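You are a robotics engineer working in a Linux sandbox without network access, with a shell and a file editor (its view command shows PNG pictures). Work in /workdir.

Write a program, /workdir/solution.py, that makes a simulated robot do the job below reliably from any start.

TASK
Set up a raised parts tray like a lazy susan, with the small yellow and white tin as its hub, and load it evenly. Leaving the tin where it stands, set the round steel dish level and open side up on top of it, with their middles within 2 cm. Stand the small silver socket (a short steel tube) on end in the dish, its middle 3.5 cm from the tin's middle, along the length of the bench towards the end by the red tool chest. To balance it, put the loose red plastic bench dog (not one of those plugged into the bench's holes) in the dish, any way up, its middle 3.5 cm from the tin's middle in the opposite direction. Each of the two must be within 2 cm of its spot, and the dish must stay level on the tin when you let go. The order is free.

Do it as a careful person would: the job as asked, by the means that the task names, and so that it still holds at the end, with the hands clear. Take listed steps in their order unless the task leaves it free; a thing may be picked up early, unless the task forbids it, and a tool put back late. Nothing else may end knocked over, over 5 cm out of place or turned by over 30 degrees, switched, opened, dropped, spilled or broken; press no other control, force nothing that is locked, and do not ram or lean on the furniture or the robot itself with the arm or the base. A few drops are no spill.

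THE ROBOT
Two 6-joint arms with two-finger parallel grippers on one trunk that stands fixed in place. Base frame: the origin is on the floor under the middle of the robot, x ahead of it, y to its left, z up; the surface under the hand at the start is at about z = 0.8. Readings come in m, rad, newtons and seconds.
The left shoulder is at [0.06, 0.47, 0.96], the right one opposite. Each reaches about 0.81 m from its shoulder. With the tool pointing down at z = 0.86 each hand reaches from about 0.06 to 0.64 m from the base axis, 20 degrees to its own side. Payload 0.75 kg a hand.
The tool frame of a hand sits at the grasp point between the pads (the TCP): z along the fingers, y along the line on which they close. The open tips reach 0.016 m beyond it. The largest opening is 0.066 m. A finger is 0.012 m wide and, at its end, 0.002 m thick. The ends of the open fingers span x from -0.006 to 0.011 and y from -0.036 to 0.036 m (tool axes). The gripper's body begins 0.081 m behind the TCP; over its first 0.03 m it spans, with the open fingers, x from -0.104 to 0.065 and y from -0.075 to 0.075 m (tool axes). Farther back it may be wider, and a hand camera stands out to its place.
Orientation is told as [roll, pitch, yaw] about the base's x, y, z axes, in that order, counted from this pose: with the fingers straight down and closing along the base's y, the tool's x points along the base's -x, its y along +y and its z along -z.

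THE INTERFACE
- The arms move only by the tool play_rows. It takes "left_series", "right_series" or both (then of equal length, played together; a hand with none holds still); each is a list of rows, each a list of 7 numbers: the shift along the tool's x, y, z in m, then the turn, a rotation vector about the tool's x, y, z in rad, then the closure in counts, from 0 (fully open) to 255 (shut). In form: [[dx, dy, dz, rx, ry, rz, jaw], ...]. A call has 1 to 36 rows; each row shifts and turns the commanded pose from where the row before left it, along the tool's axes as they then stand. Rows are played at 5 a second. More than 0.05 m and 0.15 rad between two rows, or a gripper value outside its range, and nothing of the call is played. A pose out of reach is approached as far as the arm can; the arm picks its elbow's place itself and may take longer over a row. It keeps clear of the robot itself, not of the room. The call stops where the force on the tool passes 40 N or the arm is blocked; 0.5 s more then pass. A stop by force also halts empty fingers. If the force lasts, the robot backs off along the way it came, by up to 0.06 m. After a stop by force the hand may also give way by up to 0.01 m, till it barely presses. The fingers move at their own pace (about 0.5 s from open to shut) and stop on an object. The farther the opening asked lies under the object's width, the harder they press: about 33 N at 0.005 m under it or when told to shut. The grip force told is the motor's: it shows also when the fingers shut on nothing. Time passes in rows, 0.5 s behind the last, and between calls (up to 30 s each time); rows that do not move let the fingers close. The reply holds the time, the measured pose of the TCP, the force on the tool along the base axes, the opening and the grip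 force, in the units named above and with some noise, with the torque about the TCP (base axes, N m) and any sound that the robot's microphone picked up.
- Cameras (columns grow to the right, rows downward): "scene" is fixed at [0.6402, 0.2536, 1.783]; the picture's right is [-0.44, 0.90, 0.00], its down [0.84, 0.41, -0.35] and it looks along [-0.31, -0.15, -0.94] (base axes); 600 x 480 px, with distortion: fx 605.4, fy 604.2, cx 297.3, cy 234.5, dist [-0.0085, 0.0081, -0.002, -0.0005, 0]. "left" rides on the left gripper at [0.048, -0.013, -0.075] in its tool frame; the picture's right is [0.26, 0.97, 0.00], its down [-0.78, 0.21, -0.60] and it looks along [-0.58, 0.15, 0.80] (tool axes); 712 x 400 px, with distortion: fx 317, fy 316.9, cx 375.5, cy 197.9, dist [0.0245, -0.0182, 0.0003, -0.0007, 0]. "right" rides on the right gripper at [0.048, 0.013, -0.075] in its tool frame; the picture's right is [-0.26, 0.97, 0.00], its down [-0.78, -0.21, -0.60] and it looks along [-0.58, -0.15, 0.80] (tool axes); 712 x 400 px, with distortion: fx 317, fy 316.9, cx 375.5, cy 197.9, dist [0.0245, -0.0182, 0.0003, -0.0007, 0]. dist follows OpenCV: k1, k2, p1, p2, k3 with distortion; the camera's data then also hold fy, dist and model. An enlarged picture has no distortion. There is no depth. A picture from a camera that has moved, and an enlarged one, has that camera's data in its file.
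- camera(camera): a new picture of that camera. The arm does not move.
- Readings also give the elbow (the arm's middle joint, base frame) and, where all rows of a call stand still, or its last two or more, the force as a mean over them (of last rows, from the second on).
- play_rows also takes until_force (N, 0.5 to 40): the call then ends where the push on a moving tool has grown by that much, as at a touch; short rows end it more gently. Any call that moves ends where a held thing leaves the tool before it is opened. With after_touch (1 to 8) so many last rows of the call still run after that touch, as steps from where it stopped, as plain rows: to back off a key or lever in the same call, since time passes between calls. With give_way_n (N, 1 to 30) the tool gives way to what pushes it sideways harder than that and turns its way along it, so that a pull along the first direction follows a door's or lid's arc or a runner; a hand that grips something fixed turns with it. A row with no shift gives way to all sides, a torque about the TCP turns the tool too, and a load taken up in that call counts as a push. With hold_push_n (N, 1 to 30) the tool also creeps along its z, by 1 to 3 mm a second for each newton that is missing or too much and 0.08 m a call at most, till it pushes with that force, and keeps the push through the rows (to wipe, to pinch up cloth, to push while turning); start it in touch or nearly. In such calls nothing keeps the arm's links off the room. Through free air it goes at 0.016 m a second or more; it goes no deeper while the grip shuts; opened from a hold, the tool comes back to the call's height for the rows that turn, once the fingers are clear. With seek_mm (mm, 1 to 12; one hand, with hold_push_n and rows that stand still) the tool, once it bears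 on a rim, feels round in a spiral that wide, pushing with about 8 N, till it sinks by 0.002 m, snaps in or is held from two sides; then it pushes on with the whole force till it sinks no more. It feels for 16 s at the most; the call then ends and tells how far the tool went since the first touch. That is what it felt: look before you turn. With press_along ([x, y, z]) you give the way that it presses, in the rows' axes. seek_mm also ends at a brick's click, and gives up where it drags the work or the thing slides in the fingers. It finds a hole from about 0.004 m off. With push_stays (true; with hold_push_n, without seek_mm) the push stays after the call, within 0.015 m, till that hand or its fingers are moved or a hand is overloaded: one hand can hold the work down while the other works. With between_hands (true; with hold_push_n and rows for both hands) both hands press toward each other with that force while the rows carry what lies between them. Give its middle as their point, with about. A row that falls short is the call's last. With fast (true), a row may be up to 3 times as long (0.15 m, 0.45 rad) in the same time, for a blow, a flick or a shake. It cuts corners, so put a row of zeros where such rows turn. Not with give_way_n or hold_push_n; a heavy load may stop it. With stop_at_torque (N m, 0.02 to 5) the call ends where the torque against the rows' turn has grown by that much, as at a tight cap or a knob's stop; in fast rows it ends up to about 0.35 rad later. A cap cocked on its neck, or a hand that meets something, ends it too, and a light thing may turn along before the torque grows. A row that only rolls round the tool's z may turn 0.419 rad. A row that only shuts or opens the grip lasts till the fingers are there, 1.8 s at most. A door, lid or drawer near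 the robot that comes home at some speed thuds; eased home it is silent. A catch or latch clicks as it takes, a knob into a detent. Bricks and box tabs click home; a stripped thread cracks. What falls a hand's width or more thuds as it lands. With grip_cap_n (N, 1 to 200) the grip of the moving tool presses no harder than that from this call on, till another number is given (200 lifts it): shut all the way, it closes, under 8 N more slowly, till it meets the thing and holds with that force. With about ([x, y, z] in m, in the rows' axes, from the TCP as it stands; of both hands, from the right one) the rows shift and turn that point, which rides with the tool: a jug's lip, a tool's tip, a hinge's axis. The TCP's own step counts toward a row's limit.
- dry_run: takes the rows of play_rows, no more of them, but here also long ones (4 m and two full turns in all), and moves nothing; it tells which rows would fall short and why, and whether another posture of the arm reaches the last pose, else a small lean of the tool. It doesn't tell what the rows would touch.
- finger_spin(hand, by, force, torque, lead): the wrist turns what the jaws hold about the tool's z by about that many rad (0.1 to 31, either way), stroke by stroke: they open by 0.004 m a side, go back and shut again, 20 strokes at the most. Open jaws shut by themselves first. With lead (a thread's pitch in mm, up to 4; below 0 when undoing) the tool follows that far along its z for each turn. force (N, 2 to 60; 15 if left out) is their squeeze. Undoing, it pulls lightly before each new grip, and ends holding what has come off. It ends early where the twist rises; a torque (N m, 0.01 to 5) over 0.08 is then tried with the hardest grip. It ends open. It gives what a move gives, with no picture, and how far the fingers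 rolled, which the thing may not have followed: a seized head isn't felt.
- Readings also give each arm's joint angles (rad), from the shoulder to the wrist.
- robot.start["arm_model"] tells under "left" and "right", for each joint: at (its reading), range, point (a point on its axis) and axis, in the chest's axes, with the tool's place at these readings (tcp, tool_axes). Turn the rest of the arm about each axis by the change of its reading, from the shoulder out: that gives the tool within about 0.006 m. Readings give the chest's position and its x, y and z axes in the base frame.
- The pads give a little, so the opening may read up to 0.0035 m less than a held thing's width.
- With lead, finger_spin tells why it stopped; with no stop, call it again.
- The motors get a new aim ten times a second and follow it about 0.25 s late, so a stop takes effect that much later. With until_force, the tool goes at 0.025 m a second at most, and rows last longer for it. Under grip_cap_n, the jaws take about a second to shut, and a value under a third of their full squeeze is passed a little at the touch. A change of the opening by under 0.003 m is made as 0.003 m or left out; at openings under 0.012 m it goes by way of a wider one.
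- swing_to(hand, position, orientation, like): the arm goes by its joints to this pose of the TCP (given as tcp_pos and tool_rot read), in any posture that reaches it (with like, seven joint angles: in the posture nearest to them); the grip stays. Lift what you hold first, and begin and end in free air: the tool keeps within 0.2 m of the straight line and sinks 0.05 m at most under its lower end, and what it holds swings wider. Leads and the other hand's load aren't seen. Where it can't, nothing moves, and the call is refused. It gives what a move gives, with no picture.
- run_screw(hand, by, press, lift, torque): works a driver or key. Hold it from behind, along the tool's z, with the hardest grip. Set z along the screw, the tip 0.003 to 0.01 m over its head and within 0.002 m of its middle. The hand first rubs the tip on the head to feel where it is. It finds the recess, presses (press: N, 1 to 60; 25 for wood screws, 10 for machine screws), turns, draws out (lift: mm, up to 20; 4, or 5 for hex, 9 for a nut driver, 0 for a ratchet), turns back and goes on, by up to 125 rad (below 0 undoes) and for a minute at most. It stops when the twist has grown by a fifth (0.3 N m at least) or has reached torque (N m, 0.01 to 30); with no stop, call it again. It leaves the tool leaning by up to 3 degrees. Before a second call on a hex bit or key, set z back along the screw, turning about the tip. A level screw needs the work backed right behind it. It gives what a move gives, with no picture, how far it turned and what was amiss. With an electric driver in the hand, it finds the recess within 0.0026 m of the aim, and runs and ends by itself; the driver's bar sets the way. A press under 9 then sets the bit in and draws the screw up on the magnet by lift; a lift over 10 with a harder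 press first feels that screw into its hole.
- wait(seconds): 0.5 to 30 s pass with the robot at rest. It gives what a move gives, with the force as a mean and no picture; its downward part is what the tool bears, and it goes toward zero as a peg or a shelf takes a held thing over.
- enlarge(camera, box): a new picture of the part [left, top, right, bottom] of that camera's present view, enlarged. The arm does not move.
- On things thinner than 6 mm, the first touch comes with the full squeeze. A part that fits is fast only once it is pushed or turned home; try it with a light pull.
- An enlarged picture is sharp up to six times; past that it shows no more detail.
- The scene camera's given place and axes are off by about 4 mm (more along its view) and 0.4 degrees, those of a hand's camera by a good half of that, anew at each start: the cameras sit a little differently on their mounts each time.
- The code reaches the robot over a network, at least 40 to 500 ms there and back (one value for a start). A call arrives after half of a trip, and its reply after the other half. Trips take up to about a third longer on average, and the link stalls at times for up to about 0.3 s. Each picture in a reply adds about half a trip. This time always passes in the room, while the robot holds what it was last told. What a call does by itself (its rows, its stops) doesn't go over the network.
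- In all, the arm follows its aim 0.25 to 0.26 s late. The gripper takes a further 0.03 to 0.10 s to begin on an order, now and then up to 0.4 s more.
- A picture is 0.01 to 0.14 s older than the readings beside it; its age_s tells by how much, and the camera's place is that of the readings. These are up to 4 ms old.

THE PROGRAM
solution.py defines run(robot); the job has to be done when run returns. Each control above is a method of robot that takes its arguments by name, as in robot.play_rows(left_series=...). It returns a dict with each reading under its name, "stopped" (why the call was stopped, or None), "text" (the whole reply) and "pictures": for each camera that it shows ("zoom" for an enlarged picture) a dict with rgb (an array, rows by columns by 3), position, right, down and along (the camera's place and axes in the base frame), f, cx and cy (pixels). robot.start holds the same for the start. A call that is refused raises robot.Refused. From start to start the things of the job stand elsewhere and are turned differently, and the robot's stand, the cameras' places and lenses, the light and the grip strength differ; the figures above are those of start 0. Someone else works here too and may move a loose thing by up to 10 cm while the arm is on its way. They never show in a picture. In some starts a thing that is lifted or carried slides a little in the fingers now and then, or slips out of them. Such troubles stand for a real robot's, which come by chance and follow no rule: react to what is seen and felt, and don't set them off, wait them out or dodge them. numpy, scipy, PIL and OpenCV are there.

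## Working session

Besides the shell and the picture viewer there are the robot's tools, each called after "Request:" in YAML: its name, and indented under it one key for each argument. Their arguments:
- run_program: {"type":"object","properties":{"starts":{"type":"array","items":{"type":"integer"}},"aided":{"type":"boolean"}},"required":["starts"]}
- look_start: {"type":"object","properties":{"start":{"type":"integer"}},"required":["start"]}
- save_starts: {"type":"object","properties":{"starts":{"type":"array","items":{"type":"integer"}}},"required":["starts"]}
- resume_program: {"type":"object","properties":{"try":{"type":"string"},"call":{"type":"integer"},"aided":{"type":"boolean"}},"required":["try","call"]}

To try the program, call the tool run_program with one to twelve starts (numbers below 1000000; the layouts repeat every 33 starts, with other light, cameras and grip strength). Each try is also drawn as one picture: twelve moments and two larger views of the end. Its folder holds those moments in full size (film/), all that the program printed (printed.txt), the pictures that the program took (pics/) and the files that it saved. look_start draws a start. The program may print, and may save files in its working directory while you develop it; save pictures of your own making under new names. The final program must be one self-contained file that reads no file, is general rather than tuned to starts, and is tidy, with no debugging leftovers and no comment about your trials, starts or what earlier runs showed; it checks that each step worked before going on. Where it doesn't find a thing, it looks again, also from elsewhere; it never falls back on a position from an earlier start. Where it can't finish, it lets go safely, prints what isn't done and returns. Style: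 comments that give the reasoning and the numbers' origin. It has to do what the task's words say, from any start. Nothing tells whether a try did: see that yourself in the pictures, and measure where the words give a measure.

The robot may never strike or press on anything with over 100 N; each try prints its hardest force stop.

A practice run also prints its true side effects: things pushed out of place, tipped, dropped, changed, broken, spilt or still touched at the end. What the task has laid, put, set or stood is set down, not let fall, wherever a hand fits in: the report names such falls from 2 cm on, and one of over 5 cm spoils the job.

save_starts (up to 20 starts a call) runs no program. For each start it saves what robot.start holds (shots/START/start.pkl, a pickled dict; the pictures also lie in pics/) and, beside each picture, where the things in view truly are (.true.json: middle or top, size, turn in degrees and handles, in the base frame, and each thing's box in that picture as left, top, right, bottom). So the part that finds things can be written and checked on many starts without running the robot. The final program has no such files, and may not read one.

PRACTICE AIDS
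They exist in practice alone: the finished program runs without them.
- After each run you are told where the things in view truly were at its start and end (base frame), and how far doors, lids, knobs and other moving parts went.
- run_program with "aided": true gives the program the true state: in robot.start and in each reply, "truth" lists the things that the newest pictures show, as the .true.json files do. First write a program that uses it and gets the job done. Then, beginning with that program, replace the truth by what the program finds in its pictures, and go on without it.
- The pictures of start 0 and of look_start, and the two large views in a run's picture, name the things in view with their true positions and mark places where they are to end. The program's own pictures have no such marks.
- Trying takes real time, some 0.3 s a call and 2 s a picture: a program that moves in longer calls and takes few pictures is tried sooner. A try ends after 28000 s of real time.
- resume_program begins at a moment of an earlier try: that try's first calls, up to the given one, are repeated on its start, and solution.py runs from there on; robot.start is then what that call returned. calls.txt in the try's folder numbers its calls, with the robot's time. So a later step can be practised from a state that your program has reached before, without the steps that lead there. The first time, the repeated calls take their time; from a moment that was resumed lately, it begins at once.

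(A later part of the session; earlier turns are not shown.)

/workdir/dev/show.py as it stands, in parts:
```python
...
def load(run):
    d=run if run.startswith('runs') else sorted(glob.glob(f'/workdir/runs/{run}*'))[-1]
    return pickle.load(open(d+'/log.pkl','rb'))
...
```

```bash
cd /workdir && cat dev/build.py dev/harness.py dev/judge.py dev/brief.sh; cat dev/t_route.py; cat dev/scenario_bounce.py
```

```text
import glob,sys
src='\n\n'.join(open(f).read().rstrip('\n')+'\n' for f in sorted(glob.glob('/workdir/src/[0-9]_*.py')))
open('/workdir/dev/sol.py','w').write(src)
if len(sys.argv)>1:
    open('/workdir/solution.py','w').write(src if sys.argv[1]=='final' else "import sys; sys.path.insert(0,'/workdir/dev')\nfrom harness import run\n")
"""Runs dev/sol.py with recording: trace.txt (text), log.pkl (pictures, fits, truth)."""
import sys, os, time, pickle, traceback, shutil, importlib.util
import numpy as np, cv2
shutil.copy('/workdir/dev/sol.py','sol_used.txt')
spec=importlib.util.spec_from_file_location('sol','/workdir/dev/sol.py'); sol=importlib.util.module_from_spec(spec); sys.modules['sol']=sol; spec.loader.exec_module(sol)
from sol import *
np.set_printoptions(precision=1,suppress=True,linewidth=200)
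N=dict(dish='steel parts dish',tin='small wax polish tin',socket='thirteen millimetre socket',dog='bench dog')
LOG=[]; OUT=open('trace.txt','w'); S=dict(truth={},t=0,pic=0,calls=0,depth=0)
def say(*a): print(f"[{S['t']:5.1f} c{S['calls']} p{S['pic']}]",*a,file=OUT,flush=True)
def mm(v): return np.round(np.asarray(v)*1e3,1)
HANDS=[]
class Rec:
    def __init__(s,robot): s.r=robot; s.start=robot.start; s.Refused=robot.Refused; s.note(robot.start)
    def note(s,r):
        S['t']=r.get('time',S['t'])
        for t in r.get('truth',[]):
            o=S['truth'].get(t['name']); held=[h.held.name for h in HANDS if h.held]
            if o and t['name'] in N.values() and t['name'] not in [N[n] for n in held] and (np.linalg.norm(np.array(t['centre'])-o['centre'])>0.004 or abs(t['tilt']-o['tilt'])>6):
                say('MOVED',t['name'],o['centre'],'->',t['centre'],'tilt',t['tilt'],'since pic',o['at'])
            S['truth'][t['name']]=dict(t,at=S['pic'])
    def __getattr__(s,name):
        def call(**kw):
            r=getattr(s.r,name)(**kw); S['calls']+=1
            if r.get('pictures'):
                S['pic']+=1; k,p=next(iter(r['pictures'].items()))
                s.note(r); LOG.append(dict(kind='pic',n=S['pic'],cam=kw.get('camera'),zoom=k=='zoom',pic=dict(p,rgb=cv2.imencode('.png',np.asarray(p['rgb']))[1]),truth=dict(S['truth']),t=S['t']))
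            else: s.note(r)
            if r.get('stopped'): say('STOPPED',r['stopped'])
            for line in r['text'].split('\n'):
                if 'sound' in line or 'heard' in line: say('SOUND',line)
            return r
        return call
def truth(name):
    t=S['truth'].get(N[name]); return t
def tdesc(th):
    t=truth(th.name)
    o=f"{th.name} fit {th.fit:.2f} at {mm(th.place)} foot {mm(th.foot)} lean {np.degrees(th.lean):.1f}"
    if t: o+=f" | true{'' if t['at']==S['pic'] else '(old)'} d {mm(th.place-t['centre'])} foot {t['foot_top_z'][0]*1e3:.0f} tilt {t['tilt']}"
    return o
def wrap(obj,name,after,before=None):
    f=getattr(obj,name)
    def g(*a,**k):
        b=before(*a,**k) if before else None
        r=f(*a,**k); after(r,b,*a,**k); return r
    setattr(obj,name,g)
wrap(Hand,'__init__',lambda r,b,h,*a:HANDS.append(h))
def rec_fit(th,tag,views): LOG.append(dict(kind='fit',n=S['pic'],tag=tag,name=th.name,place=th.place,axes=th.axes,fit=th.fit,cam=(views[-1].pose.place,views[-1].pose.axes)))
def enter(*a,**k): S['depth']+=1
def a_rest(r,b,name,views,*a,**k): S['depth']-=1; say('  rest',tdesc(r)); rec_fit(r,'rest',views)
def a_ref(r,b,thing,views,*a,**k):
    if not S['depth']: say('  fit',tdesc(r),'moved',mm(r.place-thing.place),f'{np.degrees(r.angle_to(thing)):.1f}'); rec_fit(r,'fit',views)
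wrap(sol,'fit_resting',a_rest,enter); wrap(sol,'refine',a_ref)
def a_look(r,b,h,*a,**k):
    say(f' look {h.side} located {h.located} pose {mm(h.pose.place)} jump {mm(h.pose.place-b.place)} {np.degrees(h.pose.angle_to(b)):.1f}deg errors {mm(h.errors)}')
    LOG.append(dict(kind='look',n=S['pic'],side=h.side,located=h.located,pose=(h.pose.place,h.pose.axes),mount=(h.mount.place,h.mount.axes),opening=h.opening,joints=h.joints,errors=h.errors,held=h.held and (h.held.name,h.held.place,h.held.axes)))
wrap(Hand,'look',a_look,lambda h,*a,**k:h.pose)
def a_follow(r,b,h,poses,*a,**k):
    say(f' follow {h.side} n {len(poses)} to {mm(poses[-1].place)} err {mm(h.pose.place-poses[-1].place)} {np.degrees(h.pose.angle_to(poses[-1])):.1f}deg q {np.round(h.joints,2).tolist()} sag {mm(h.sag).round().astype(int).tolist()}')
    LOG.append(dict(kind='move',side=h.side,before=b,goal=h.angles(poses),joints=h.joints,aim=h.inverse([h.aim])[0],sag=h.sag,held=h.held and h.held.name))
wrap(Hand,'follow',a_follow,lambda h,*a,**k:(h.joints,h.inverse([h.aim])[0]))
wrap(Hand,'set_openings',lambda r,b,h,*o,**k:say(f' jaw {h.side} {o[-1]*1e3:.0f} -> {h.opening*1e3:.1f} force {h.squeeze} shift {mm(h.pose.place-b.place)}'),lambda h,*a,**k:h.pose)
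def a_hold(r,b,job,h,*a,**k):
    if not h.held: return
    t=truth(h.held.name); o=''
    if t and 'off' in S:
        loc=h.pose.to_local(np.array(t['centre'])+S['off']); o=f"true {mm(loc)} err {mm(h.held.place-loc)} tilt {t['tilt']} foot {t['foot_top_z'][0]}"
    say(f'  HELD {h.held.name} {mm(h.held.place)} lean {np.degrees(h.pose.carry(h.held).lean):.0f} width {h.opening*1e3:.1f} |',o)
def a_survey(r,b,job):
    if 'off' not in S and truth('tin') and 'tin' in job.things: S['off']=(job.things['tin'].place-truth('tin')['centre'])*[1,1,0]
    say('SURVEYED',' '.join(f"{t.name} {t.fit:.2f}"+(f" {mm(t.place-truth(t.name)['centre']-S['off'])}" if truth(t.name) and 'off' in S else f" at {mm(t.place)}") for t in job.things.values()))
wrap(Job,'survey',a_survey)
wrap(Job,'check_tin',lambda r,b,job:say('TIN moved',mm(job.things['tin'].place-b.place),f"fit {job.things['tin'].fit:.2f}",'err',mm(job.things['tin'].place-truth('tin')['centre']-S['off']) if 'off' in S else ''),lambda job:job.things['tin'])
wrap(Job,'withdraw',lambda *a:None,lambda job,h:h.held and say('RELEASE',h.held.name,f"foot over support {mm(h.pose.carry(h.held).foot-job.things[h.held.name].foot)}"))
wrap(Job,'check_hold',a_hold)
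def a_plan(p,b,job):
    if p: say(f'PLAN {p.thing.name} {p.hand.side} cost {p.cost:.2f} spot {mm(p.spot)} tilt {np.degrees(np.arccos(-p.grasp.tool.axes[2,2])):.0f} width {p.grasp.width}')
wrap(Job,'next_plan',a_plan)
for n in ('pick','set_down','peer'): wrap(Job,n,lambda *a,**k:None,lambda *a,n=n,**k:say(n.upper()))
def both(*a): say('PRINT',*a); print(*a)
sol.print=both
def run(robot):
    t=time.time(); c=time.process_time()
    try:
        if os.path.exists('/workdir/dev/scenario.py'):
            g=dict(globals()); exec(open('/workdir/dev/scenario.py').read(),g); g['scenario'](Rec(robot))
        else: sol.run(Rec(robot))
    except Exception: say(traceback.format_exc()); print(traceback.format_exc()[-600:])
    finally:
        pickle.dump(LOG,open('log.pkl','wb')); print(f"sim {S['t']:.0f}s real {time.time()-t:.0f}s cpu {time.process_time()-c:.0f}s pics {S['pic']}")
"""judge.py: paste 'start dish tin socket dog' end middles to get the task's measures."""
import sys,numpy as np
for l in sys.stdin:
    if not l.strip(): continue
    n,*v=l.replace(',',' ').split(); t0,d,t,s,g=np.array(v,float).reshape(5,3)*1e3; o=np.array([0,35])
    print(n,f"tin moved {np.hypot(*(t-t0)[:2]):.0f} | dish off {np.hypot(*(d-t)[:2]):.0f} z {d[2]:.0f} | socket off {np.hypot(*(s[:2]-t[:2]-o)):.0f} z {s[2]:.0f} | dog off {np.hypot(*(g[:2]-t[:2]+o)):.0f} z {g[2]:.0f}")
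#!/bin/bash
for d in /workdir/runs/$1*; do echo "== $d"; grep -E 'SURVEYED|PLAN|HELD|TIN|RELEASE|PRINT|STOP|SOUND|MOVED|Error|located False' $d/trace.txt | sed 's/ pose .*//' | cut -c1-190; done
import sys; sys.path.insert(0,'/workdir/dev')
from t_plan import *
for i in map(int,sys.argv[1:]):
    job=setup(i)
    while job.left_to_do():
        p=job.next_plan(); k=p.thing.name; held=p.grasp.tool.relative(p.thing); st=p.grasp.tool.shifted(.02*UP)
        way=route(p.hand,st,p.release.shifted(CLEARANCE[k]*UP),held,p.grasp.width,job.others(k))
        print(i,k,f"c{p.cost:.1f} s{p.hand.strain(way).max():.1f}",' '.join(f"{w.carry(held).place[0]*1e2:.0f},{(w.carry(held).place[1]-job.things['tin'].place[1])*1e2:.0f}:{(w.carry(held).foot-BENCH)*1e2:.0f}" for w in way))
        job.things[k]=p.result
START=int(os.getcwd().split('start')[-1])
NAME={5:'dog',12:'dog',18:'dog',38:'socket',45:'socket',51:'socket'}[START]
def scenario(robot):
    job=Job(robot); other='socket' if NAME=='dog' else 'dog'
    for k in range(12):
        h=(0.14,0.09,0.03)[k%3]
        try:
            job.clear_hands(); job.survey()
            if NAME not in job.things: say('PRINT lost'); return
            spot=job.free_spots(NAME,np.array([.40,job.things[NAME].place[1]*.3-.3,BENCH]))[0]
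            plan=best_plan(job.hands,job.things[NAME],spot,job.others(NAME))
            if not plan: say('PRINT no plan'); return
            say(f'PLAN width {plan.grasp.width} play {plan.grasp.play} cost {plan.cost:.1f}')
            job.pick(plan); hand=plan.hand
            tool,_=best_set_down(hand,hand.pose,hand.held,spot,job.others(NAME))
            job.travel(hand,tool.shifted(h*UP),.12); hand.look(); a=truth(NAME)
            hand.set_openings(hand.opening+.008,hand.opening+.008); hand.held=None; robot.wait(seconds=3); job.clear_hands(); robot.camera(camera='scene'); b=truth(NAME)
            print(f"DROP h {h} tilt {a['tilt']} from {a['centre'][:2]} by {mm(np.array(b['centre'])-a['centre'])[:2]} z {b['centre'][2]}")
        except Setback as e: both('Setback',e)
```

```bash
cd /workdir && cat src/2_*.py
```

```text
class View:
    """A picture, the pose of its camera (right, down, along), and maps made from it."""

    def __init__(self, picture):
        self.rgb = np.asarray(picture["rgb"], np.float32)
        self.height, self.width = self.rgb.shape[:2]
        u, _, vt = np.linalg.svd(np.array([picture[k] for k in ("right", "down", "along")], float).T)
        self.pose = Pose(np.array(picture["position"], float), u @ vt)
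        self.focal = np.array([picture["f"], picture.get("fy", picture["f"])], float)
        self.centre = np.array([picture["cx"], picture["cy"]], float)
        self.dist = np.array(picture.get("dist", np.zeros(5)), float)
        self.clear = np.ones((self.height, self.width), np.float32)     # 0 where a finger is in the way
        self._edges = {}

        # Colour ratios hold in sun and shade alike. Warmth is 0.5 to 0.8 for wood and the dog, and near 0
        # for steel. Hue is about 0.8 for the sticker's yellow and 0.35 to 0.65 for wood, by the camera's
        # colour cast; the dog's red has under half the wood's hue.
        r, g, b = cv2.split(blur(self.rgb, 1.0))
        self.warmth = warmth = (r - b) / (r + 6)
        hue = (g - b) / (np.maximum(r - b, 0) + 3)
        wood_hue = float(np.median(np.r_[hue[(warmth > 0.45) & (hue > 0.3)], np.full(5000, 0.5)]))
        self.grey = ramp(warmth, 0.42, 0.2)
        self.red = ramp(warmth, 0.25, 0.4) * ramp(hue / wood_hue, 0.72, 0.48)
        self.redness = (r - g) / (r + g + 12)
        self.yellow = ramp(warmth, 0.08, 0.16) * ramp(hue, 0.55, 0.7)
        self.wood = (1 - self.grey) * (1 - self.red)

    def seen_from(self, pose):
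        other = copy.copy(self)
        other.pose = pose
        return other

    def project(self, points):
        local = self.pose.to_local(points)
        depth = np.maximum(local[..., 2], 1e-3)
        x, y = local[..., 0] / depth, local[..., 1] / depth
        if self.dist.any():
            k1, k2, p1, p2, k3 = self.dist
            r2 = np.minimum(x * x + y * y, 2.5)      # the lens model only holds inside the picture
            gain = 1 + r2 * (k1 + r2 * (k2 + r2 * k3))
            x, y = (x * gain + 2 * p1 * x * y + p2 * (r2 + 2 * x * x),
                    y * gain + p1 * (r2 + 2 * y * y) + 2 * p2 * x * y)
        return np.stack([x, y], -1) * self.focal + self.centre

    def on_level(self, pixels, height):
        """Where the rays through these pixels meet a level plane."""
        pixels = np.asarray(pixels, float)
        flat = cv2.undistortPoints(((pixels - self.centre) / self.focal).reshape(-1, 1, 2), np.eye(3), self.dist)
        rays = np.concatenate([flat.reshape(pixels.shape), np.ones(pixels.shape[:-1] + (1,))], -1) @ self.pose.axes.T
        return self.pose.place + rays * (height - self.pose.place[2]) / np.minimum(rays[..., 2:], -1e-3)

    def pixels_per_metre(self, place):
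        return self.focal[0] / max(self.pose.to_local(place)[2], 0.03)

    def sample(self, image, points):
        """The image's values at a 2-D array of world points; 0 outside the picture."""
        pixels = np.clip(self.project(points), -9, 9999).astype(np.float32)
        return cv2.remap(image, pixels[..., 0], pixels[..., 1], cv2.INTER_LINEAR)

    def shows(self, points):
        """The share of these points that are in the picture and not behind a finger."""
        return float(self.sample(self.clear, np.reshape(points, (1, -1, 3))).mean())

    def hide(self, points):
        """Mark a convex body that stands in front of everything else."""
        hull = cv2.convexHull(np.clip(self.project(points), -5000, 5000).astype(np.int32))
        cv2.fillConvexPoly(self.clear, hull, 0)
        cv2.polylines(self.clear, [hull], True, 0, 5)

    def edges(self, sigma):
        """Per pixel: the colour gradient's strength and direction, and the gradient of greyness."""
        sigma = float(2 ** (np.round(2 * np.log2(np.clip(sigma, 1, 8))) / 2))
        if sigma not in self._edges:
            def slopes(image):
                return [cv2.Sobel(image, cv2.CV_32F, *d, scale=1 / 8) for d in ((1, 0), (0, 1))]
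            # Slopes are squared before they are smoothed, which keeps thin lines: steel on steel shows little else.
            gx, gy = slopes(np.log(blur(self.rgb, 0.9) + 10))
            xx, xy, yy = (blur(product.mean(2), 0.7 * sigma) for product in (gx * gx, gx * gy, gy * gy))
            # A step of 6 % in brightness has a slope of 0.02 and counts half: the camera's noise
            # stays below that, and no single glint outweighs the rest of an outline.
            energy = xx + yy + 0.02 ** 2
            maps = [(xx - yy) / energy, 2 * xy / energy, *slopes(sigma * blur(self.grey, sigma))]
            self._edges[sigma] = np.dstack(maps).reshape(-1, 4)
        return self._edges[sigma]

    def support(self, lines, sigma):
        """How well the picture bears out polylines (samples x points x 3), each from about 0 to 1.

        Returns the match with edges of any kind, and that with a step from steel on the
        line's left to wood on its right. Hidden parts count neither for nor against.
        """
        pixels = self.project(lines)
        along = unit(np.diff(pixels, axis=-2))
        x, y = np.moveaxis(np.rint((pixels[:, 1:] + pixels[:, :-1]) / 2), -1, 0)
        inside = (x >= 0) & (x < self.width) & (y >= 0) & (y < self.height)
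        index = np.where(inside, y * self.width + x, 0).astype(np.intp)
        seen = self.clear.ravel()[index] * inside
        maps = self.edges(sigma)[index]
        nx, ny = along[..., 1], -along[..., 0]
        edge = maps[..., 0] * (nx * nx - ny * ny) + maps[..., 1] * 2 * nx * ny
        step = (maps[..., 2] * nx + maps[..., 3] * ny) / 0.35       # slope of a full, slightly soft step
        count = 0.85 * seen.sum(-1) + 0.15 * seen.shape[-1]
        return (edge * seen).sum(-1) / count, (step * seen).sum(-1) / count


def rate_dish(view, places, axes, sigma):
    """Three rings: both edges of the rolled rim, and the wall's lower edge, seen from inside or outside."""
    spokes = ring(1, 0, 90)
    eye = np.einsum("nij,ni->nj", axes, view.pose.place - places)
    # All in the dish's section, as (radius, height over its middle).
    bead = np.array([DISH_RADIUS - BEAD, DISH_HEIGHT / 2 - BEAD])
    sight = unit(np.stack(np.broadcast_arrays(eye @ spokes.T, eye[:, 2:]), -1) - bead)
    outside = (sight @ [np.cos(WALL_SLOPE), -np.sin(WALL_SLOPE)] > 0)[..., None]
    across = BEAD * sight[..., ::-1] * [1, -1]
    corner = np.array([FLOOR_RADIUS, FLOOR_HEIGHT - DISH_HEIGHT / 2])
    (outline, step), (inner, _), (middle, _) = (
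        view.support(placed(section[..., :1] * spokes + section[..., 1:] * UP, places, axes), sigma)
        for section in (np.where(outside, corner + [SHEET, -SHEET], bead + across), bead - across,
                        np.where(outside, bead + across, corner)))
    return 0.3 * outline + 0.3 * step + 0.15 * inner + 0.25 * middle


def rate_tin(view, places, axes, sigma):
    rim, step = view.support(placed(ring(TIN_RADIUS - 0.0003, TIN_HEIGHT / 2 - 0.001, 60), places, axes), sigma)
    dot, hole = view.support(placed(ring(STICKER_RADIUS, STICKER_HEIGHT - TIN_HEIGHT / 2), places, axes), sigma)
    return 0.3 * rim + 0.25 * step + 0.2 * dot - 0.25 * hole


def rate_tin_foot(view, places, axes, sigma):
    """What shows of the tin under the dish: the near half of its steel foot, between wood and label, and its sides."""
    side = unit(np.cross(UP, view.pose.place - places))
    frame = np.stack([np.cross(side, UP), side, np.broadcast_to(UP, side.shape)], -1)
    arc = np.roll(ring(TIN_RADIUS - 0.0005, 0.001 - TIN_HEIGHT / 2, 60)[:-1], 14, 0)[:29]
    rise = np.outer(np.linspace(0.003, 0.015, 5), UP)
    edge, step = view.support(placed(np.vstack([arc[0] + rise[::-1], arc, arc[-1] + rise]), places, frame), sigma)
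    _, label = view.support(placed(arc[4:-4] + (LABEL_HEIGHT - 0.001) * UP, places, frame), sigma)
    return (edge + step - label) / 2


def rate_socket(view, places, axes, sigma):
    """The outline of a tube: both rings of the end that faces the camera, two sides, the far end's arc."""
    eye = view.pose.place - places
    facing = np.sum(unit(eye) * axes[:, :, 2], -1)
    axis = axes[:, :, 2] * np.where(facing < 0, -1, 1)[:, None]
    side = unit(np.cross(axis, eye))
    frame = np.stack([np.cross(side, axis), side, axis], -1)
    near, far = ring(SOCKET_RADIUS, SOCKET_HEIGHT / 2), ring(SOCKET_RADIUS, -SOCKET_HEIGHT / 2)
    outline = np.vstack([near[6:18], np.linspace(near[18], far[18], 8, endpoint=False), far[18:24], far[:6],
                         np.linspace(far[6], near[6], 9)])
    edge, step = view.support(placed(outline, places, frame), sigma)
    end, _ = view.support(placed(near, places, frame), sigma)
    bore, _ = view.support(placed(ring(BORE_RADIUS, SOCKET_HEIGHT / 2), places, frame), sigma)
    share = 0.5 * ramp(np.abs(facing), 0.1, 0.5)        # seen from the side, the end shows no rings
    lying = 1 - np.abs(axes[:, 2, 2])                   # then its sides would fit any straight edge, too
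    return (1 - share) * edge + share * (end + bore) / 2 + 0.3 * step - 0.12 * lying


def rate_dog(view, places, axes, sigma):
    """The silhouette's overlap with red (intersection over union), and the drop in redness along its edge.

    The dog's mirror image in the dish is red too, but blurred and dimmer. So only red of
    over half the greatest strength counts against a silhouette that leaves it out.
    """
    scale = min(1.0, 2.0 / sigma)
    size = int(view.pixels_per_metre(places[0]) * 0.09 * scale) + 1
    corner = view.project(places[0]) - size / 2 / scale
    window = np.array([[scale, 0, -corner[0] * scale], [0, scale, -corner[1] * scale]])
    clear, red, redness, rgb = (cv2.warpAffine(image, window, (size, size))
                                for image in (view.clear, view.red * view.clear, view.redness, view.rgb))
    strength = red * (rgb[..., 0] - rgb[..., 1])
    strong = red * ramp(strength / (np.percentile(strength, 96) + 1), 0.4, 0.7)
    # Summed over an area, a field's divergence is its flow through that area's edge.
    slope = np.array(np.gradient(blur(redness, 1.2)))
    flow = -slope * clear / (np.hypot(*slope) + 0.02)
    maps = np.dstack([red, clear - strong, np.gradient(flow[0], axis=0) + np.gradient(flow[1], axis=1)]).astype(np.float32)
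    parts = [((view.project(placed(part, places, axes)) - corner) * scale * 16).astype(np.int32)
             for part in PARTS["dog"]]
    rates, strong_area = [], strong.sum()
    for outlines in zip(*parts):
        mask = np.zeros((size, size), np.uint8)
        for outline in outlines:
            cv2.fillConvexPoly(mask, cv2.convexHull(outline), 1, shift=4)
        common, rest, edge = np.array(cv2.mean(maps, mask)[:3]) * cv2.countNonZero(mask)
        union = strong_area + rest + 1
        rates.append(0.6 * common / union + 0.6 * edge / (4 * np.sqrt(union)))
    return np.array(rates)


RATE = {"dish": rate_dish, "tin": rate_tin, "socket": rate_socket, "dog": rate_dog}


def search(rate, spread, rounds, count):
    """Maximise rate(samples, fineness) around zero by the cross-entropy method.

    The fineness runs from 0 to 1 over the rounds, so that a coarse look leads into a sharp one.
    """
    random = np.random.default_rng(0)
    free = np.flatnonzero(spread)
    best, shape = np.zeros(len(spread)), np.eye(len(free))
    for fineness in np.minimum(1, np.linspace(0, 1.4, rounds)):
        steps = random.multivariate_normal(np.zeros(len(free)), shape, count)
        steps[0] = 0
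        samples = np.tile(best, (count, 1))
        samples[:, free] += steps * spread[free]
        rates = rate(samples, fineness)
        order = np.argsort(-rates)
        best = samples[order[0]]
        elite = steps[order[:count // 8]] - steps[order[0]]
        shape = 0.8 * elite.T @ elite / len(elite) + 0.08 * shape
    return best, float(rates[order[0]])


def refine(thing, views, shift, twist=(0, 0, 0), pivot=None, rounds=9, rate=None):
    """Fit a thing to pictures. shift and twist: how far it may be off along and about the pivot's axes."""
    pivot, rate = pivot or Pose(thing.place), rate or RATE[thing.name]

    def poses(samples):
        turns = turn(samples[:, 3:] @ pivot.axes.T)
        return pivot.to_world(samples[:, :3]) + turns @ (thing.place - pivot.place), turns @ thing.axes

    def mean_rate(samples, fineness):
        coarse = np.clip(max(shift) / 3, 0.0008, 0.003 if thing.name != "socket" else 0.0012)
        detail = coarse ** (1 - fineness) * 0.0004 ** fineness
        return np.mean([rate(view, *poses(samples), detail * view.pixels_per_metre(thing.place)) for view in views], 0)

    best, fit = search(mean_rate, np.array([*shift, *twist], float), rounds, 100 if thing.name == "dog" else 400)
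    places, axes = poses(best[None])
    return replace(thing, place=places[0], axes=axes[0], fit=fit)


def refine_resting(thing, views, doubt):
    """Fit a thing that may have shifted and turned a little on its support, but not tipped."""
    return refine(thing, views, (doubt, doubt, 0), (0, 0, 0.08 if thing.name == "dog" or thing.lean > 0.5 else 0))


def fit_resting(name, views, near, support, doubt):
    """The best of a thing's ways to rest on a level support, within about doubt of the sight line to near."""
    pixel = views[0].project(near)
    tries = []
    for rest in RESTS[name]:
        round_about_vertical = name != "dog" and not any(rest)
        yaws = [0.0] if round_about_vertical else np.arange(12) * np.pi / 6
        guesses = [Thing.resting(name, near, support, rest, yaw) for yaw in yaws]
        place = views[0].on_level(pixel, guesses[0].place[2])
        twist = (0, 0, 0 if round_about_vertical else 0.25)
        if len(guesses) > 1:
            rates = RATE[name](views[0], np.tile(place, (len(yaws), 1)), np.array([g.axes for g in guesses]),
                               0.0012 * views[0].pixels_per_metre(place))
            guesses = [guesses[i] for i in np.argsort(-rates)[:2]] if name == "dog" else guesses[:6]
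        tries += [refine(replace(guess, place=place), views, (doubt, doubt, 0), twist) for guess in guesses]
    best = max(tries, key=lambda thing: thing.fit)
    return right_way_round(best, views[0]) if name == "socket" and best.lean > 0.5 else best


def right_way_round(socket, view):
    """A lying socket with its own z towards its hexagon. A groove 4 mm off its middle marks the other end."""
    axis = socket.axes[:, 2]
    arc = socket.place + SOCKET_RADIUS * turn(np.outer(np.linspace(-1, 1, 9), axis)) @ UP
    (ahead, behind), _ = view.support(np.array([arc + 0.004 * axis, arc - 0.004 * axis]), 1)
    return socket if behind > ahead else replace(socket, axes=socket.axes * [1, -1, -1])


# Where things are looked for: the part of the bench that an arm can reach, in 2 mm cells.
CELL = 0.002
SEARCH_X, SEARCH_Y = np.arange(0.2, 0.76, CELL), np.arange(-0.76, 0.76, CELL)
LOAD_HEIGHT = 0.02                   # of the middle of what shows of the socket or the dog, however they rest


def level_grid(xs, ys, height):
    return np.dstack([*np.meshgrid(xs, ys, indexing="ij"), np.full((len(xs), len(ys)), height)])


def ring_mean(image, inner, outer):
    """The mean over a ring about each cell."""
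    offsets = np.arange(-int(outer / CELL), int(outer / CELL) + 1) * CELL
    radius = np.hypot(*np.meshgrid(offsets, offsets))
    kernel = ((radius >= inner) & (radius <= outer)).astype(np.float32)
    return cv2.filter2D(image, -1, kernel / kernel.sum(), borderType=cv2.BORDER_CONSTANT)


def colours(views, grid):
    """Grey, red, yellow and pallor as these views show them on a grid, and where they show it at all."""
    maps = sum(np.array([view.sample(image * view.clear, grid)
                         for image in (view.grey, view.red, view.yellow, 1 - view.warmth, 1)]) for view in views)
    return maps / np.maximum(maps[-1], 0.5)


def sightings(name, views):
    """The likeliest places of a thing in wide views, by its colour and size, best first."""
    height = {"dish": DISH_HEIGHT, "tin": STICKER_HEIGHT}.get(name, LOAD_HEIGHT)
    grid = level_grid(SEARCH_X, SEARCH_Y, BENCH + height)
    grey, red, yellow, pallor, shown = colours(views, grid)
    wood = (shown - grey) * (1 - red)
    if name == "dish":
        likely = ring_mean(grey, 0, 0.07) * ring_mean(grey, 0.062, 0.072) * ring_mean(wood, 0.078, 0.088)
    elif name == "tin":
        likely = ring_mean(grey, 0.015, 0.034) ** 2 * ring_mean(wood, 0.04, 0.06) * (0.3 + ring_mean(yellow, 0, 0.008))
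    elif name == "socket":
        # It mirrors the wood and may be far from grey, but it is always paler than the wood round it.
        around = ring_mean(wood, 0.014, 0.022)
        contrast = ring_mean(pallor, 0, 0.008) * around / (ring_mean(pallor * wood, 0.014, 0.022) + 0.01)
        likely = ramp(contrast, 1.1, 1.7) * around ** 2
    else:
        likely = ring_mean(red, 0, 0.022) * (0.3 + ring_mean(1 - red, 0.035, 0.045)) * (0.5 + ring_mean(wood, 0.03, 0.05))
    within_reach = ramp(grid[..., 0], 0.8, 0.55)
    return peaks(likely * within_reach, grid, 20, 0.025 if name == "socket" else 0.045)


def sockets_in(dish, view, count):
    """The likeliest places of the socket on the dish's floor, where only its outline tells it."""
    offsets = np.arange(-FLOOR_RADIUS, FLOOR_RADIUS, 0.0015)
    grid = level_grid(dish.place[0] + offsets, dish.place[1] + offsets, dish.foot + FLOOR_HEIGHT + 0.012).reshape(-1, 3)
    grid = grid[apart(grid, dish.place) < FLOOR_RADIUS - 0.005]
    turns = [np.eye(3)] + [turn(yaw * UP) @ turn(RESTS["socket"][1]) for yaw in np.arange(8) * np.pi / 8]
    likely = np.max([rate_socket(view, grid, np.tile(axes, (len(grid), 1, 1)), 0.001 * view.pixels_per_metre(dish.place))
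                     for axes in turns], 0)
    return peaks(likely, grid, count, 0.015)


def peaks(likely, grid, count, spacing):
    found = []
    while len(found) < count and likely.max() > 0.03:
        found.append(grid[np.unravel_index(likely.argmax(), likely.shape)])
        likely[apart(grid, found[-1]) < spacing] = 0
    return found


class GrainMap:
    """The bench top's grain and scratches as seen from straight above."""

    STEP = 0.0005                    # about one pixel of a hand camera over the bench
    CORNER = np.array([0.15, -0.9])
    SHAPE = (1600, 3600)
    PATCH = 24                       # half the side of a matched patch, in cells

    def __init__(self):
        self.grain = np.zeros(self.SHAPE, np.float32)
        self.known = np.zeros(self.SHAPE, bool)

    def flatten(self, view, low, high):
        """A view's grain between two corner cells, freed of the light; and where it is wood."""
        grid = level_grid(*(self.CORNER[k] + self.STEP * np.arange(low[k], high[k]) for k in (0, 1)), BENCH)
        wood = view.sample(view.wood * view.clear * (view.rgb[..., 0] > 14), grid)
        wood = cv2.erode((blur(wood, 1.5) > 0.5).astype(np.float32), np.ones((7, 7), np.uint8))
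        light = np.log(view.sample(view.rgb, grid) @ np.float32([0.3, 0.6, 0.1]) + 4)
        grain = (blur(light, 1) - blur(light * wood, 3) / (blur(wood, 3) + 1e-4)) * wood
        # Long streaks would match anywhere along the bench, so most of them is taken out.
        grain = (grain - 0.7 * cv2.GaussianBlur(grain, (0, 0), sigmaX=10, sigmaY=0.01)) * wood
        return grain / np.sqrt(blur(grain * grain, 5) / (blur(wood, 5) + 1e-3) + 1e-5), wood > 0, grid

    def cell(self, place):
        return np.clip(((np.asarray(place)[..., :2] - self.CORNER) / self.STEP).astype(int), 0, self.SHAPE)

    def is_wood(self, places):
        return self.known[tuple(np.moveaxis(self.cell(places), -1, 0))]

    def add(self, view):
        cells = self.cell(view.on_level([[x, y] for x in (0, view.width) for y in (0, view.height)], BENCH))
        low, high = cells.min(0), cells.max(0)
        if (high - low).min() > 20:
            grain, wood, _ = self.flatten(view, low, high)
            window = np.s_[low[0]:high[0], low[1]:high[1]]
            np.copyto(self.grain[window], grain, where=wood & ~self.known[window])
            self.known[window] |= wood

    def matches(self, view, reach):
        """Pairs of places: where the view puts a patch of wood, and where the map has it."""
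        ahead = view.pose.place + 0.12 * unit(view.pose.axes[:, 2] * [1, 1, 0])
        low = np.clip(self.cell(ahead) - 400, 0, np.array(self.SHAPE) - 800)
        grain, wood, grid = self.flatten(view, low, low + 800)
        half, wide = self.PATCH, self.PATCH + reach
        seen, mapped = [], []
        for i in range(half, 800 - half, half):
            for j in range(half, 800 - half, half):
                a, b = low + (i, j)
                patch = np.s_[i - half:i + half, j - half:j + half]
                if (wood[patch].mean() < 0.7 or not (wide <= a <= self.SHAPE[0] - wide and wide <= b <= self.SHAPE[1] - wide)
                        or self.known[a - half:a + half, b - half:b + half].mean() < 0.3):
                    continue
                match = cv2.matchTemplate(self.grain[a - wide:a + wide, b - wide:b + wide], grain[patch], cv2.TM_CCORR)
                _, peak, _, (x, y) = cv2.minMaxLoc(match)
                if 0 < x < 2 * reach and 0 < y < 2 * reach and peak > 0.2 * np.sum(grain[patch] ** 2):
                    # A parabola through the peak and its neighbours gives the fraction of a cell.
                    before, after = match[[y - 1, y], [x, x - 1]], match[[y + 1, y], [x, x + 1]]
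                    offset = np.array([y, x]) - reach + 0.5 * (before - after) / (before + after - 2 * peak - 1e-6)
                    seen.append(grid[i, j])
                    mapped.append(grid[i, j, :2] + offset * self.STEP)
        return np.reshape(seen, (-1, 3)), np.reshape(mapped, (-1, 2))

    def locate(self, view, trust):
        """The pose of a hand's camera that lines its picture up with the map, or None.

        trust: how far the view's own pose may be off (rad, m). It settles what a small patch of wood leaves open.
        """
        def pose_at(x):
            return Pose(view.pose.place + x[3:], turn(x[:3]) @ view.pose.axes)

        def misses(x, rays, mapped):
            pose = pose_at(x)
            rays = rays @ pose.axes.T
            return (pose.place + rays * (BENCH - pose.place[2]) / rays[:, 2:])[:, :2] - mapped

        def cost(x, rays, mapped):
            return np.r_[misses(x, rays, mapped).ravel() / self.STEP, x / np.repeat(trust, 3)]

        x = np.zeros(6)
        for reach in (int(2 * (trust[1] + 0.15 * trust[0]) / self.STEP) + 10, 12, 5):
            seen, mapped = self.matches(view.seen_from(pose_at(x)), reach)
            if len(seen) >= 12 and reach > 12:
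                _, agree = cv2.estimateAffine2D(np.float32(seen[:, :2]), np.float32(mapped),
                                                ransacReprojThreshold=0.002, maxIters=5000)
                seen, mapped = seen[agree.ravel() > 0], mapped[agree.ravel() > 0]
            if len(seen) < 8:
                return None
            rays = pose_at(x).to_local(seen)
            x = least_squares(cost, x, args=(rays, mapped), loss="cauchy").x
        # By chance about one patch in ten would land this near; a true match has nearly all of them.
        good = np.linalg.norm(misses(x, rays, mapped), axis=1) < 0.0006
        return pose_at(x) if good.sum() >= 20 and good.mean() > 0.6 else None
```

```bash
cd /workdir && cat dev/t_plan.py dev/base.py dev/mkset.py; ls shots | tr '\n' ' '; cat runs/031_start32/pics/031_right.json | head -50; nproc
```

```text
import sys; sys.path.insert(0,'/workdir/dev')
from sol import *
import pickle,json,time
np.set_printoptions(precision=2,suppress=True,linewidth=160)
N=dict(dish='steel parts dish',tin='small wax polish tin',socket='thirteen millimetre socket',dog='bench dog')
class Fake:
    def __init__(s,start): s.start=start
def desc(h,t): return f't{np.degrees(np.arccos(min(1,-t.axes[2,2]))):2.0f} s{h.strain([t])[0]:.1f}'
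def setup(i):
    s=pickle.load(open(f'shots/{i}/start.pkl','rb')); T={}
    for c in('left','right','scene'): T.update({t['name']:t for t in json.load(open(f'shots/{i}/pics/000_{c}.true.json'))['things']})
    job=Job(Fake(s)); job.things={k:Thing.resting(k,T[n]['centre'],BENCH,yaw=np.radians(T[n]['yaw'])) for k,n in N.items() if n in T}
    job.grain.known[int((.28-.15)/.0005):int((.535-.15)/.0005)]=True
    for h in job.hands:
        inward=-np.sign(h.shoulder[1]); h.joints=h.angles([Pose(h.shoulder+[0,.25*inward,.09],attitude(inward*np.pi/2))])[0]
    return job
def play(job):
    o='';t0=time.time()
    for _ in range(10):
        if not job.left_to_do(): break
        try: p=job.next_plan()
        except Setback as e: o+=f' | {e}'; break
        k=p.thing.name; held=p.grasp.tool.relative(p.thing)
        tool,_=best_set_down(p.hand,p.grasp.tool.shifted(.02*UP),held,p.spot,job.others(k),p.grasp.width)
        o+=f' | {k} {p.hand.side[0]} w{p.grasp.width*1e3:.0f}{"n" if p.grasp.play<PLAY else ""} {p.cost:.1f} {desc(p.hand,p.grasp.tool)}>{desc(p.hand,tool)}'+(f' HALT {p.spot[:2]}' if p.spot[2]==BENCH else '')
        job.things[k]=tool.carry(held)
    return o+f' {time.time()-t0:.0f}s'
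if __name__=='__main__':
    for i in map(int,sys.argv[1:]): print(f'{i:2d}',play(setup(i)),flush=True)
import numpy as np, cv2, pickle, json
from scipy.spatial.transform import Rotation as Rot
DOWN=np.diag([-1.,1,-1])
SH={'left':np.array([.06,.47,.96]),'right':np.array([.06,-.47,.96])}
def rv(v): return Rot.from_rotvec(v).as_matrix()
def log(R): return Rot.from_matrix(R).as_rotvec()
def read_pose(r,h):
    return np.array(r[h+'_tcp_pos'],float), Rot.from_euler('xyz',r[h+'_tool_rot']).as_matrix()@DOWN
def attitude(yaw,tilt=0.,roll=0.):
    return rv([0,0,yaw])@rv([roll,0,0])@rv([0,-tilt,0])@DOWN
class Cam:
    def __init__(s,p):
        s.rgb=p.get('rgb'); s.p=np.array(p['position'],float)
        R=np.array([p['right'],p['down'],p['along']],float).T
        u,_,vt=np.linalg.svd(R); s.R=u@vt
        s.fx=p['f']; s.fy=p.get('fy',p['f']); s.cx=p['cx']; s.cy=p['cy']
        s.d=np.array(p.get('dist',np.zeros(5)),float)
    def project(s,P):
        q=(np.asarray(P)-s.p)@s.R
        z=np.maximum(q[...,2],1e-3); x=q[...,0]/z; y=q[...,1]/z
        r2=np.minimum(x*x+y*y,2.5); k1,k2,p1,p2,k3=s.d
        g=1+r2*(k1+r2*(k2+r2*k3))
        return np.stack([s.fx*(x*g+2*p1*x*y+p2*(r2+2*x*x))+s.cx, s.fy*(y*g+p1*(r2+2*y*y)+2*p2*x*y)+s.cy],-1)
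    def ray(s,uv):
        uv=np.asarray(uv,float)
        K=np.array([[s.fx,0,s.cx],[0,s.fy,s.cy],[0,0,1]])
        n=cv2.undistortPoints(uv.reshape(-1,1,2),K,s.d).reshape(uv.shape)
        return np.concatenate([n,np.ones(n.shape[:-1]+(1,))],-1)@s.R.T
    def on_plane(s,uv,z):
        d=s.ray(uv); return s.p+d*((z-s.p[2])/d[...,2:3])
class Dev:
    def __init__(s,robot):
        s.robot=robot; s.r=robot.start; s.jaw={'left':0,'right':0}; s.log=[]; s.truth={}
        s.take(robot.start)
    def take(s,r):
        if 'left_tcp_pos' in r: s.r=r
        for t in r.get('truth',[]): s.truth[t['name']]=t
        return r
    def pose(s,h): return read_pose(s.r,h)
    def rows(s,h,p,R,step=.03,turn=.12,start=None):
        p0,R0=start or s.pose(h)
        w=log(R0.T@R); n=max(1,int(np.ceil(max(np.linalg.norm(p-p0)/step,np.linalg.norm(w)/turn))))
        out=[]
        for i in range(n):
            Ri=R0@rv(w*i/n)
            out.append([*map(float,Ri.T@(p-p0)/n),*map(float,w/n),s.jaw[h]])
        return out
    def play(s,h,rows,**kw):
        for i in range(0,len(rows),36):
            r=s.take(s.robot.play_rows(**{h+'_series':rows[i:i+36]},**kw))
            if r['stopped']: print('STOP',r['stopped']); break
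        return r
    def move(s,h,p,R,fix=2,verbose=True,**kw):
        p=np.array(p,float)
        for i in range(1+fix):
            s.play(h,s.rows(h,p,R,**kw))
            q,Q=s.pose(h); e=q-p; a=log(Q@R.T)
            if verbose: print('  move',h,p.round(3),'err mm',(e*1e3).round(1),'deg',np.degrees(a).round(1),'F',s.r[h+'_wrist_force'])
            if np.linalg.norm(e)<.0015 and np.linalg.norm(a)<.02: break
    def grip(s,h,jaw,**kw):
        s.jaw[h]=jaw
        return s.play(h,[[0,0,0,0,0,0,jaw]],**kw)
    def shot(s,cam,tag,box=None):
        r=s.robot.enlarge(camera=cam,box=[int(b) for b in box]) if box is not None else s.robot.camera(camera=cam)
        s.take(r); p=r['pictures']['zoom' if box is not None else cam]
        s.log.append(dict(tag=tag,cam=cam,pic=p,r={k:v for k,v in s.r.items() if k not in('pictures','truth')},truth=dict(s.truth)))
        return Cam(p)
    def zoom_at(s,scene,P,k,tag):
        u,v=scene.project(P); w,h=300/k,240/k
        u=np.clip(u,w,600-w); v=np.clip(v,h,480-h)
        return s.shot('scene',tag,[u-w,v-h,u+w,v+h])
    def park(s,h):
        sg=1 if h=='left' else -1
        s.move(h,[.09,sg*.19,1.05],attitude(0),fix=0)
    def save(s): pickle.dump(s.log,open('log.pkl','wb'))
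NAMES=dict(dish='steel parts dish',tin='small wax polish tin',sock='thirteen millimetre socket',dog='bench dog')
def reach_tilt(h,p,lim=.585):
    for t in np.radians(np.arange(0,46,5)):
        d=np.hypot(*(p-SH[h])[:2])-.2*np.sin(t); z=p[2]+.2*np.cos(t)-.96
        if np.hypot(d,z)<lim: return t
    return None
def azimuth(h,p): return np.arctan2(p[1]-SH[h][1],p[0]-SH[h][0])
"""Collect scene close-ups with truth (in the map frame) from runs: dev/set.pkl"""
import sys; sys.path.insert(0,'/workdir/dev')
from show import *
N=dict(dish='steel parts dish',tin='small wax polish tin',socket='thirteen millimetre socket',dog='bench dog')
out=[]
for d in sorted(glob.glob('/workdir/runs/*')):
    if int(d.split('/')[-1][:3])<11: continue
    L=load('runs/'+d.split('/')[-1]); pics={e['n']:e for e in L if e['kind']=='pic'}
    f0=min(e['pic']['f'] for e in pics.values() if e['zoom'])/2.9
    tin=max([e for e in L if e['kind']=='fit' and e['name']=='tin' and e['n']<16],key=lambda e:e['fit'])
    off=(tin['place']-pics[tin['n']]['truth'][N['tin']]['centre'])*[1,1,0]
    seen=set()
    for n,e in pics.items():
        if not e['zoom'] or e['pic']['f']<3.2*f0: continue
        v=View(picture(e)); T={k:dict(e['truth'][m],place=np.array(e['truth'][m]['centre'])+off) for k,m in N.items() if m in e['truth']}
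        for k in T:
            p=v.project(T[k]['place'])
            if T[k]['at']==n and np.abs(p-(300,240)).max()<100 and (k=='dish')==(e['pic']['f']<5*f0):
                key=(k,tuple(np.round(np.r_[[T[j]['centre'] for j in T if apart(T[j]['place'],T[k]['place'])<.1]].ravel()/.006)))
                if key not in seen:
                    seen.add(key); out.append(dict(run=d.split('/')[-1],n=n,name=k,pic=e['pic'],T=T))
pickle.dump(out,open('/workdir/dev/set.pkl','wb'))
import collections
print(collections.Counter((o['name'],o['run'],round(o['T'][o['name']]['foot_top_z'][0],2),o['T'][o['name']]['tilt']>30) for o in out if o['name'] in('socket','dog')))
0 1 10 100 101 102 103 104 105 106 107 108 109 11 110 111 112 113 114 115 116 117 118 12 13 14 15 16 17 18 19 2 3 33 34 35 36 37 38 39 4 40 41 42 43 44 45 46 47 48 49 5 50 51 52 6 66 67 68 69 7 70 71 72 73 74 75 76 77 78 79 8 80 81 82 83 84 85 9 99 {"position": [0.2741, -0.0128, 0.9383], "right": [0.3919, 0.9198, 0.0192], "down": [0.7681, -0.3386, 0.5436], "along": [0.5065, -0.1982, -0.8391], "f": 317.0, "cx": 375.5, "cy": 197.9, "fy": 316.9, "dist": [0.0245, -0.0182, 0.0003, -0.0007, 0], "model": "radial", "age_s": 0.03}2
```

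Request:
save_starts:
  starts: [20,21,22,23,24,25,26,27,28,29,30,31,32]

```text
shots/20: start.pkl, pics/000_scene.true.json, pics/000_right.true.json, pics/000_left.true.json
shots/21: start.pkl, pics/000_scene.true.json, pics/000_right.true.json, pics/000_left.true.json
shots/22: start.pkl, pics/000_scene.true.json, pics/000_right.true.json, pics/000_left.true.json
shots/23: start.pkl, pics/000_scene.true.json, pics/000_right.true.json, pics/000_left.true.json
shots/24: start.pkl, pics/000_scene.true.json, pics/000_right.true.json, pics/000_left.true.json
shots/25: start.pkl, pics/000_scene.true.json, pics/000_right.true.json, pics/000_left.true.json
shots/26: start.pkl, pics/000_scene.true.json, pics/000_right.true.json, pics/000_left.true.json
shots/27: start.pkl, pics/000_scene.true.json, pics/000_right.true.json, pics/000_left.true.json
shots/28: start.pkl, pics/000_scene.true.json, pics/000_right.true.json, pics/000_left.true.json
shots/29: start.pkl, pics/000_scene.true.json, pics/000_right.true.json, pics/000_left.true.json
shots/30: start.pkl, pics/000_scene.true.json, pics/000_right.true.json, pics/000_left.true.json
shots/31: start.pkl, pics/000_scene.true.json, pics/000_right.true.json, pics/000_left.true.json
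shots/32: start.pkl, pics/000_scene.true.json, pics/000_right.true.json, pics/000_left.true.json
```

```bash
cd /workdir && python dev/build.py && python dev/t_route.py 32 && python dev/t_plan.py 32; python - <<'E'
import json
for c in ('scene','right'):
    for t in json.load(open(f'/workdir/shots/32/pics/000_{c}.true.json'))['things']: print(c,t)
E
```

```text
32 dog c0.8 s0.0 31,-2:10 34,-4:10 37,-5:10 39,-7:10 39,-8:9 39,-10:6 39,-12:3 39,-13:3 40,-15:3 40,-15:3
32 dish c0.9 s0.0 40,25:5 40,23:5 40,22:5 40,20:5 40,18:5 40,16:8 39,14:11 39,13:12 39,11:12 39,9:12 39,7:12 39,5:12 39,4:12 39,2:12 39,0:12 39,-0:12
32 dog c0.8 s0.1 40,-15:7 40,-14:10 40,-12:13 40,-11:14 39,-9:14 39,-8:14 39,-6:14 39,-5:14 39,-3:14 39,-4:11
32 socket c1.1 s0.3 47,-20:3 45,-18:3 44,-16:4 44,-14:7 44,-13:10 44,-11:13 43,-9:14 43,-7:15 42,-5:16 41,-4:16 41,-2:16 40,-0:16 39,2:16 39,4:14 39,4:11
32  | dog r w44 0.8 t 0 s0.0>t 0 s0.0 HALT [ 0.4  -0.16] | dish l w2 0.9 t20 s0.0>t20 s0.0 | dog r w27 0.8 t10 s0.0>t10 s0.0 | socket r w18 1.1 t20 s0.1>t20 s0.0 4s
scene {'name': 'steel parts dish', 'centre': [0.401, 0.243, 0.821], 'size': [0.15, 0.146, 0.042], 'yaw': -47.0, 'tilt': 0, 'foot_top_z': [0.8, 0.842], 'box': [360, 166, 435, 240]}
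scene {'name': 'small wax polish tin', 'centre': [0.387, -0.01, 0.836], 'size': [0.074, 0.074, 0.072], 'yaw': -90.0, 'tilt': 0, 'foot_top_z': [0.8, 0.872], 'box': [277, 267, 319, 312]}
scene {'name': 'thirteen millimetre socket', 'centre': [0.473, -0.21, 0.814], 'size': [0.019, 0.018, 0.028], 'yaw': 125.0, 'tilt': 0, 'foot_top_z': [0.8, 0.828], 'box': [247, 396, 259, 407]}
scene {'name': 'bench dog', 'centre': [0.313, -0.029, 0.82], 'size': [0.044, 0.027, 0.041], 'yaw': 81.0, 'tilt': 0, 'foot_top_z': [0.8, 0.841], 'box': [256, 257, 277, 282]}
scene {'name': 'left vice crank', 'centre': [0.353, -0.051, 0.739], 'handles': [[0.219, -0.051, 0.698]], 'moves': 'turns', 'axis': [-1.0, 0.0, 0.0], 'pivot': [0.286, -0.051, 0.754], 'now': 0.0, 'shut_open': [-144.0, 4680.0], 'box': [225, 248, 370, 398]}
scene {'name': 'marker cap', 'centre': [0.605, 0.165, 0.81], 'size': [0.02, 0.019, 0.045], 'yaw': 5.0, 'tilt': 90, 'foot_top_z': [0.8, 0.82], 'box': [433, 295, 455, 320]}
scene {'name': 'marker pen', 'centre': [0.6, 0.216, 0.809], 'size': [0.018, 0.018, 0.122], 'yaw': 5.0, 'tilt': 90, 'foot_top_z': [0.8, 0.819], 'box': [448, 261, 482, 301]}
scene {'name': 'sanding block', 'centre': [0.625, 0.355, 0.815], 'size': [0.11, 0.062, 0.03], 'yaw': -82.0, 'tilt': 0, 'foot_top_z': [0.8, 0.83], 'box': [487, 214, 548, 278]}
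right {'name': 'steel parts dish', 'centre': [0.401, 0.243, 0.821], 'size': [0.15, 0.146, 0.042], 'yaw': -47.0, 'tilt': 0, 'foot_top_z': [0.8, 0.842]}
right {'name': 'small wax polish tin', 'centre': [0.387, -0.01, 0.836], 'size': [0.074, 0.074, 0.072], 'yaw': -90.0, 'tilt': 0, 'foot_top_z': [0.8, 0.872], 'box': [482, -17, 616, 101]}
right {'name': 'thirteen millimetre socket', 'centre': [0.473, -0.21, 0.814], 'size': [0.019, 0.018, 0.028], 'yaw': 125.0, 'tilt': 0, 'foot_top_z': [0.8, 0.828], 'box': [337, 157, 356, 183]}
right {'name': 'bench dog', 'centre': [0.313, -0.029, 0.82], 'size': [0.044, 0.027, 0.041], 'yaw': 81.0, 'tilt': 0, 'foot_top_z': [0.8, 0.841]}
right {'name': 'left vice crank', 'centre': [0.353, -0.051, 0.739], 'handles': [[0.219, -0.051, 0.698]], 'moves': 'turns', 'axis': [-1.0, 0.0, 0.0], 'pivot': [0.286, -0.051, 0.754], 'now': 0.0, 'shut_open': [-144.0, 4680.0], 'box': [481, 181, 493, 214]}
right {'name': 'marker cap', 'centre': [0.605, 0.165, 0.81], 'size': [0.02, 0.019, 0.045], 'yaw': 5.0, 'tilt': 90, 'foot_top_z': [0.8, 0.82]}
right {'name': 'marker pen', 'centre': [0.6, 0.216, 0.809], 'size': [0.018, 0.018, 0.122], 'yaw': 5.0, 'tilt': 90, 'foot_top_z': [0.8, 0.819]}
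right {'name': 'sanding block', 'centre': [0.625, 0.355, 0.815], 'size': [0.11, 0.062, 0.03], 'yaw': -82.0, 'tilt': 0, 'foot_top_z': [0.8, 0.83]}
```

```bash
cd /workdir && grep -h -B6 -A3 "held thing left" runs/*/trace.txt | grep -E "STOPPED" | wc -l; for d in runs/*; do if [ -f $d/trace.txt ]; then n=$(grep -c "STOPPED.*held thing left" $d/trace.txt); [ $n -gt 0 ] && echo "$d $n"; fi; done; ls runs | sed 's/_start.*//' | uniq -c | tr '\n' ' '
```

```text
21
runs/010_start3 1
runs/011_start1 1
runs/011_start3 1
runs/017_start10 1
runs/017_start11 1
runs/019_start13 1
runs/019_start36 3
runs/020_start100 1
runs/022_start177 1
runs/023_start38 2
runs/024_start199 1
runs/025_start214 1
runs/026_start5 1
runs/027_start231 1
runs/027_start237 1
runs/027_start248 2
runs/028_start11 1
      1 002       3 003       2 004       1 005       1 006       1 007       4 008       3 009       4 010       6 011       6 012      12 016      10 017       5 018       5 019       5 020       5 021       6 022       4 023       5 024       5 025       4 026       6 027       4 028       5 029       5 030       3 031 
```

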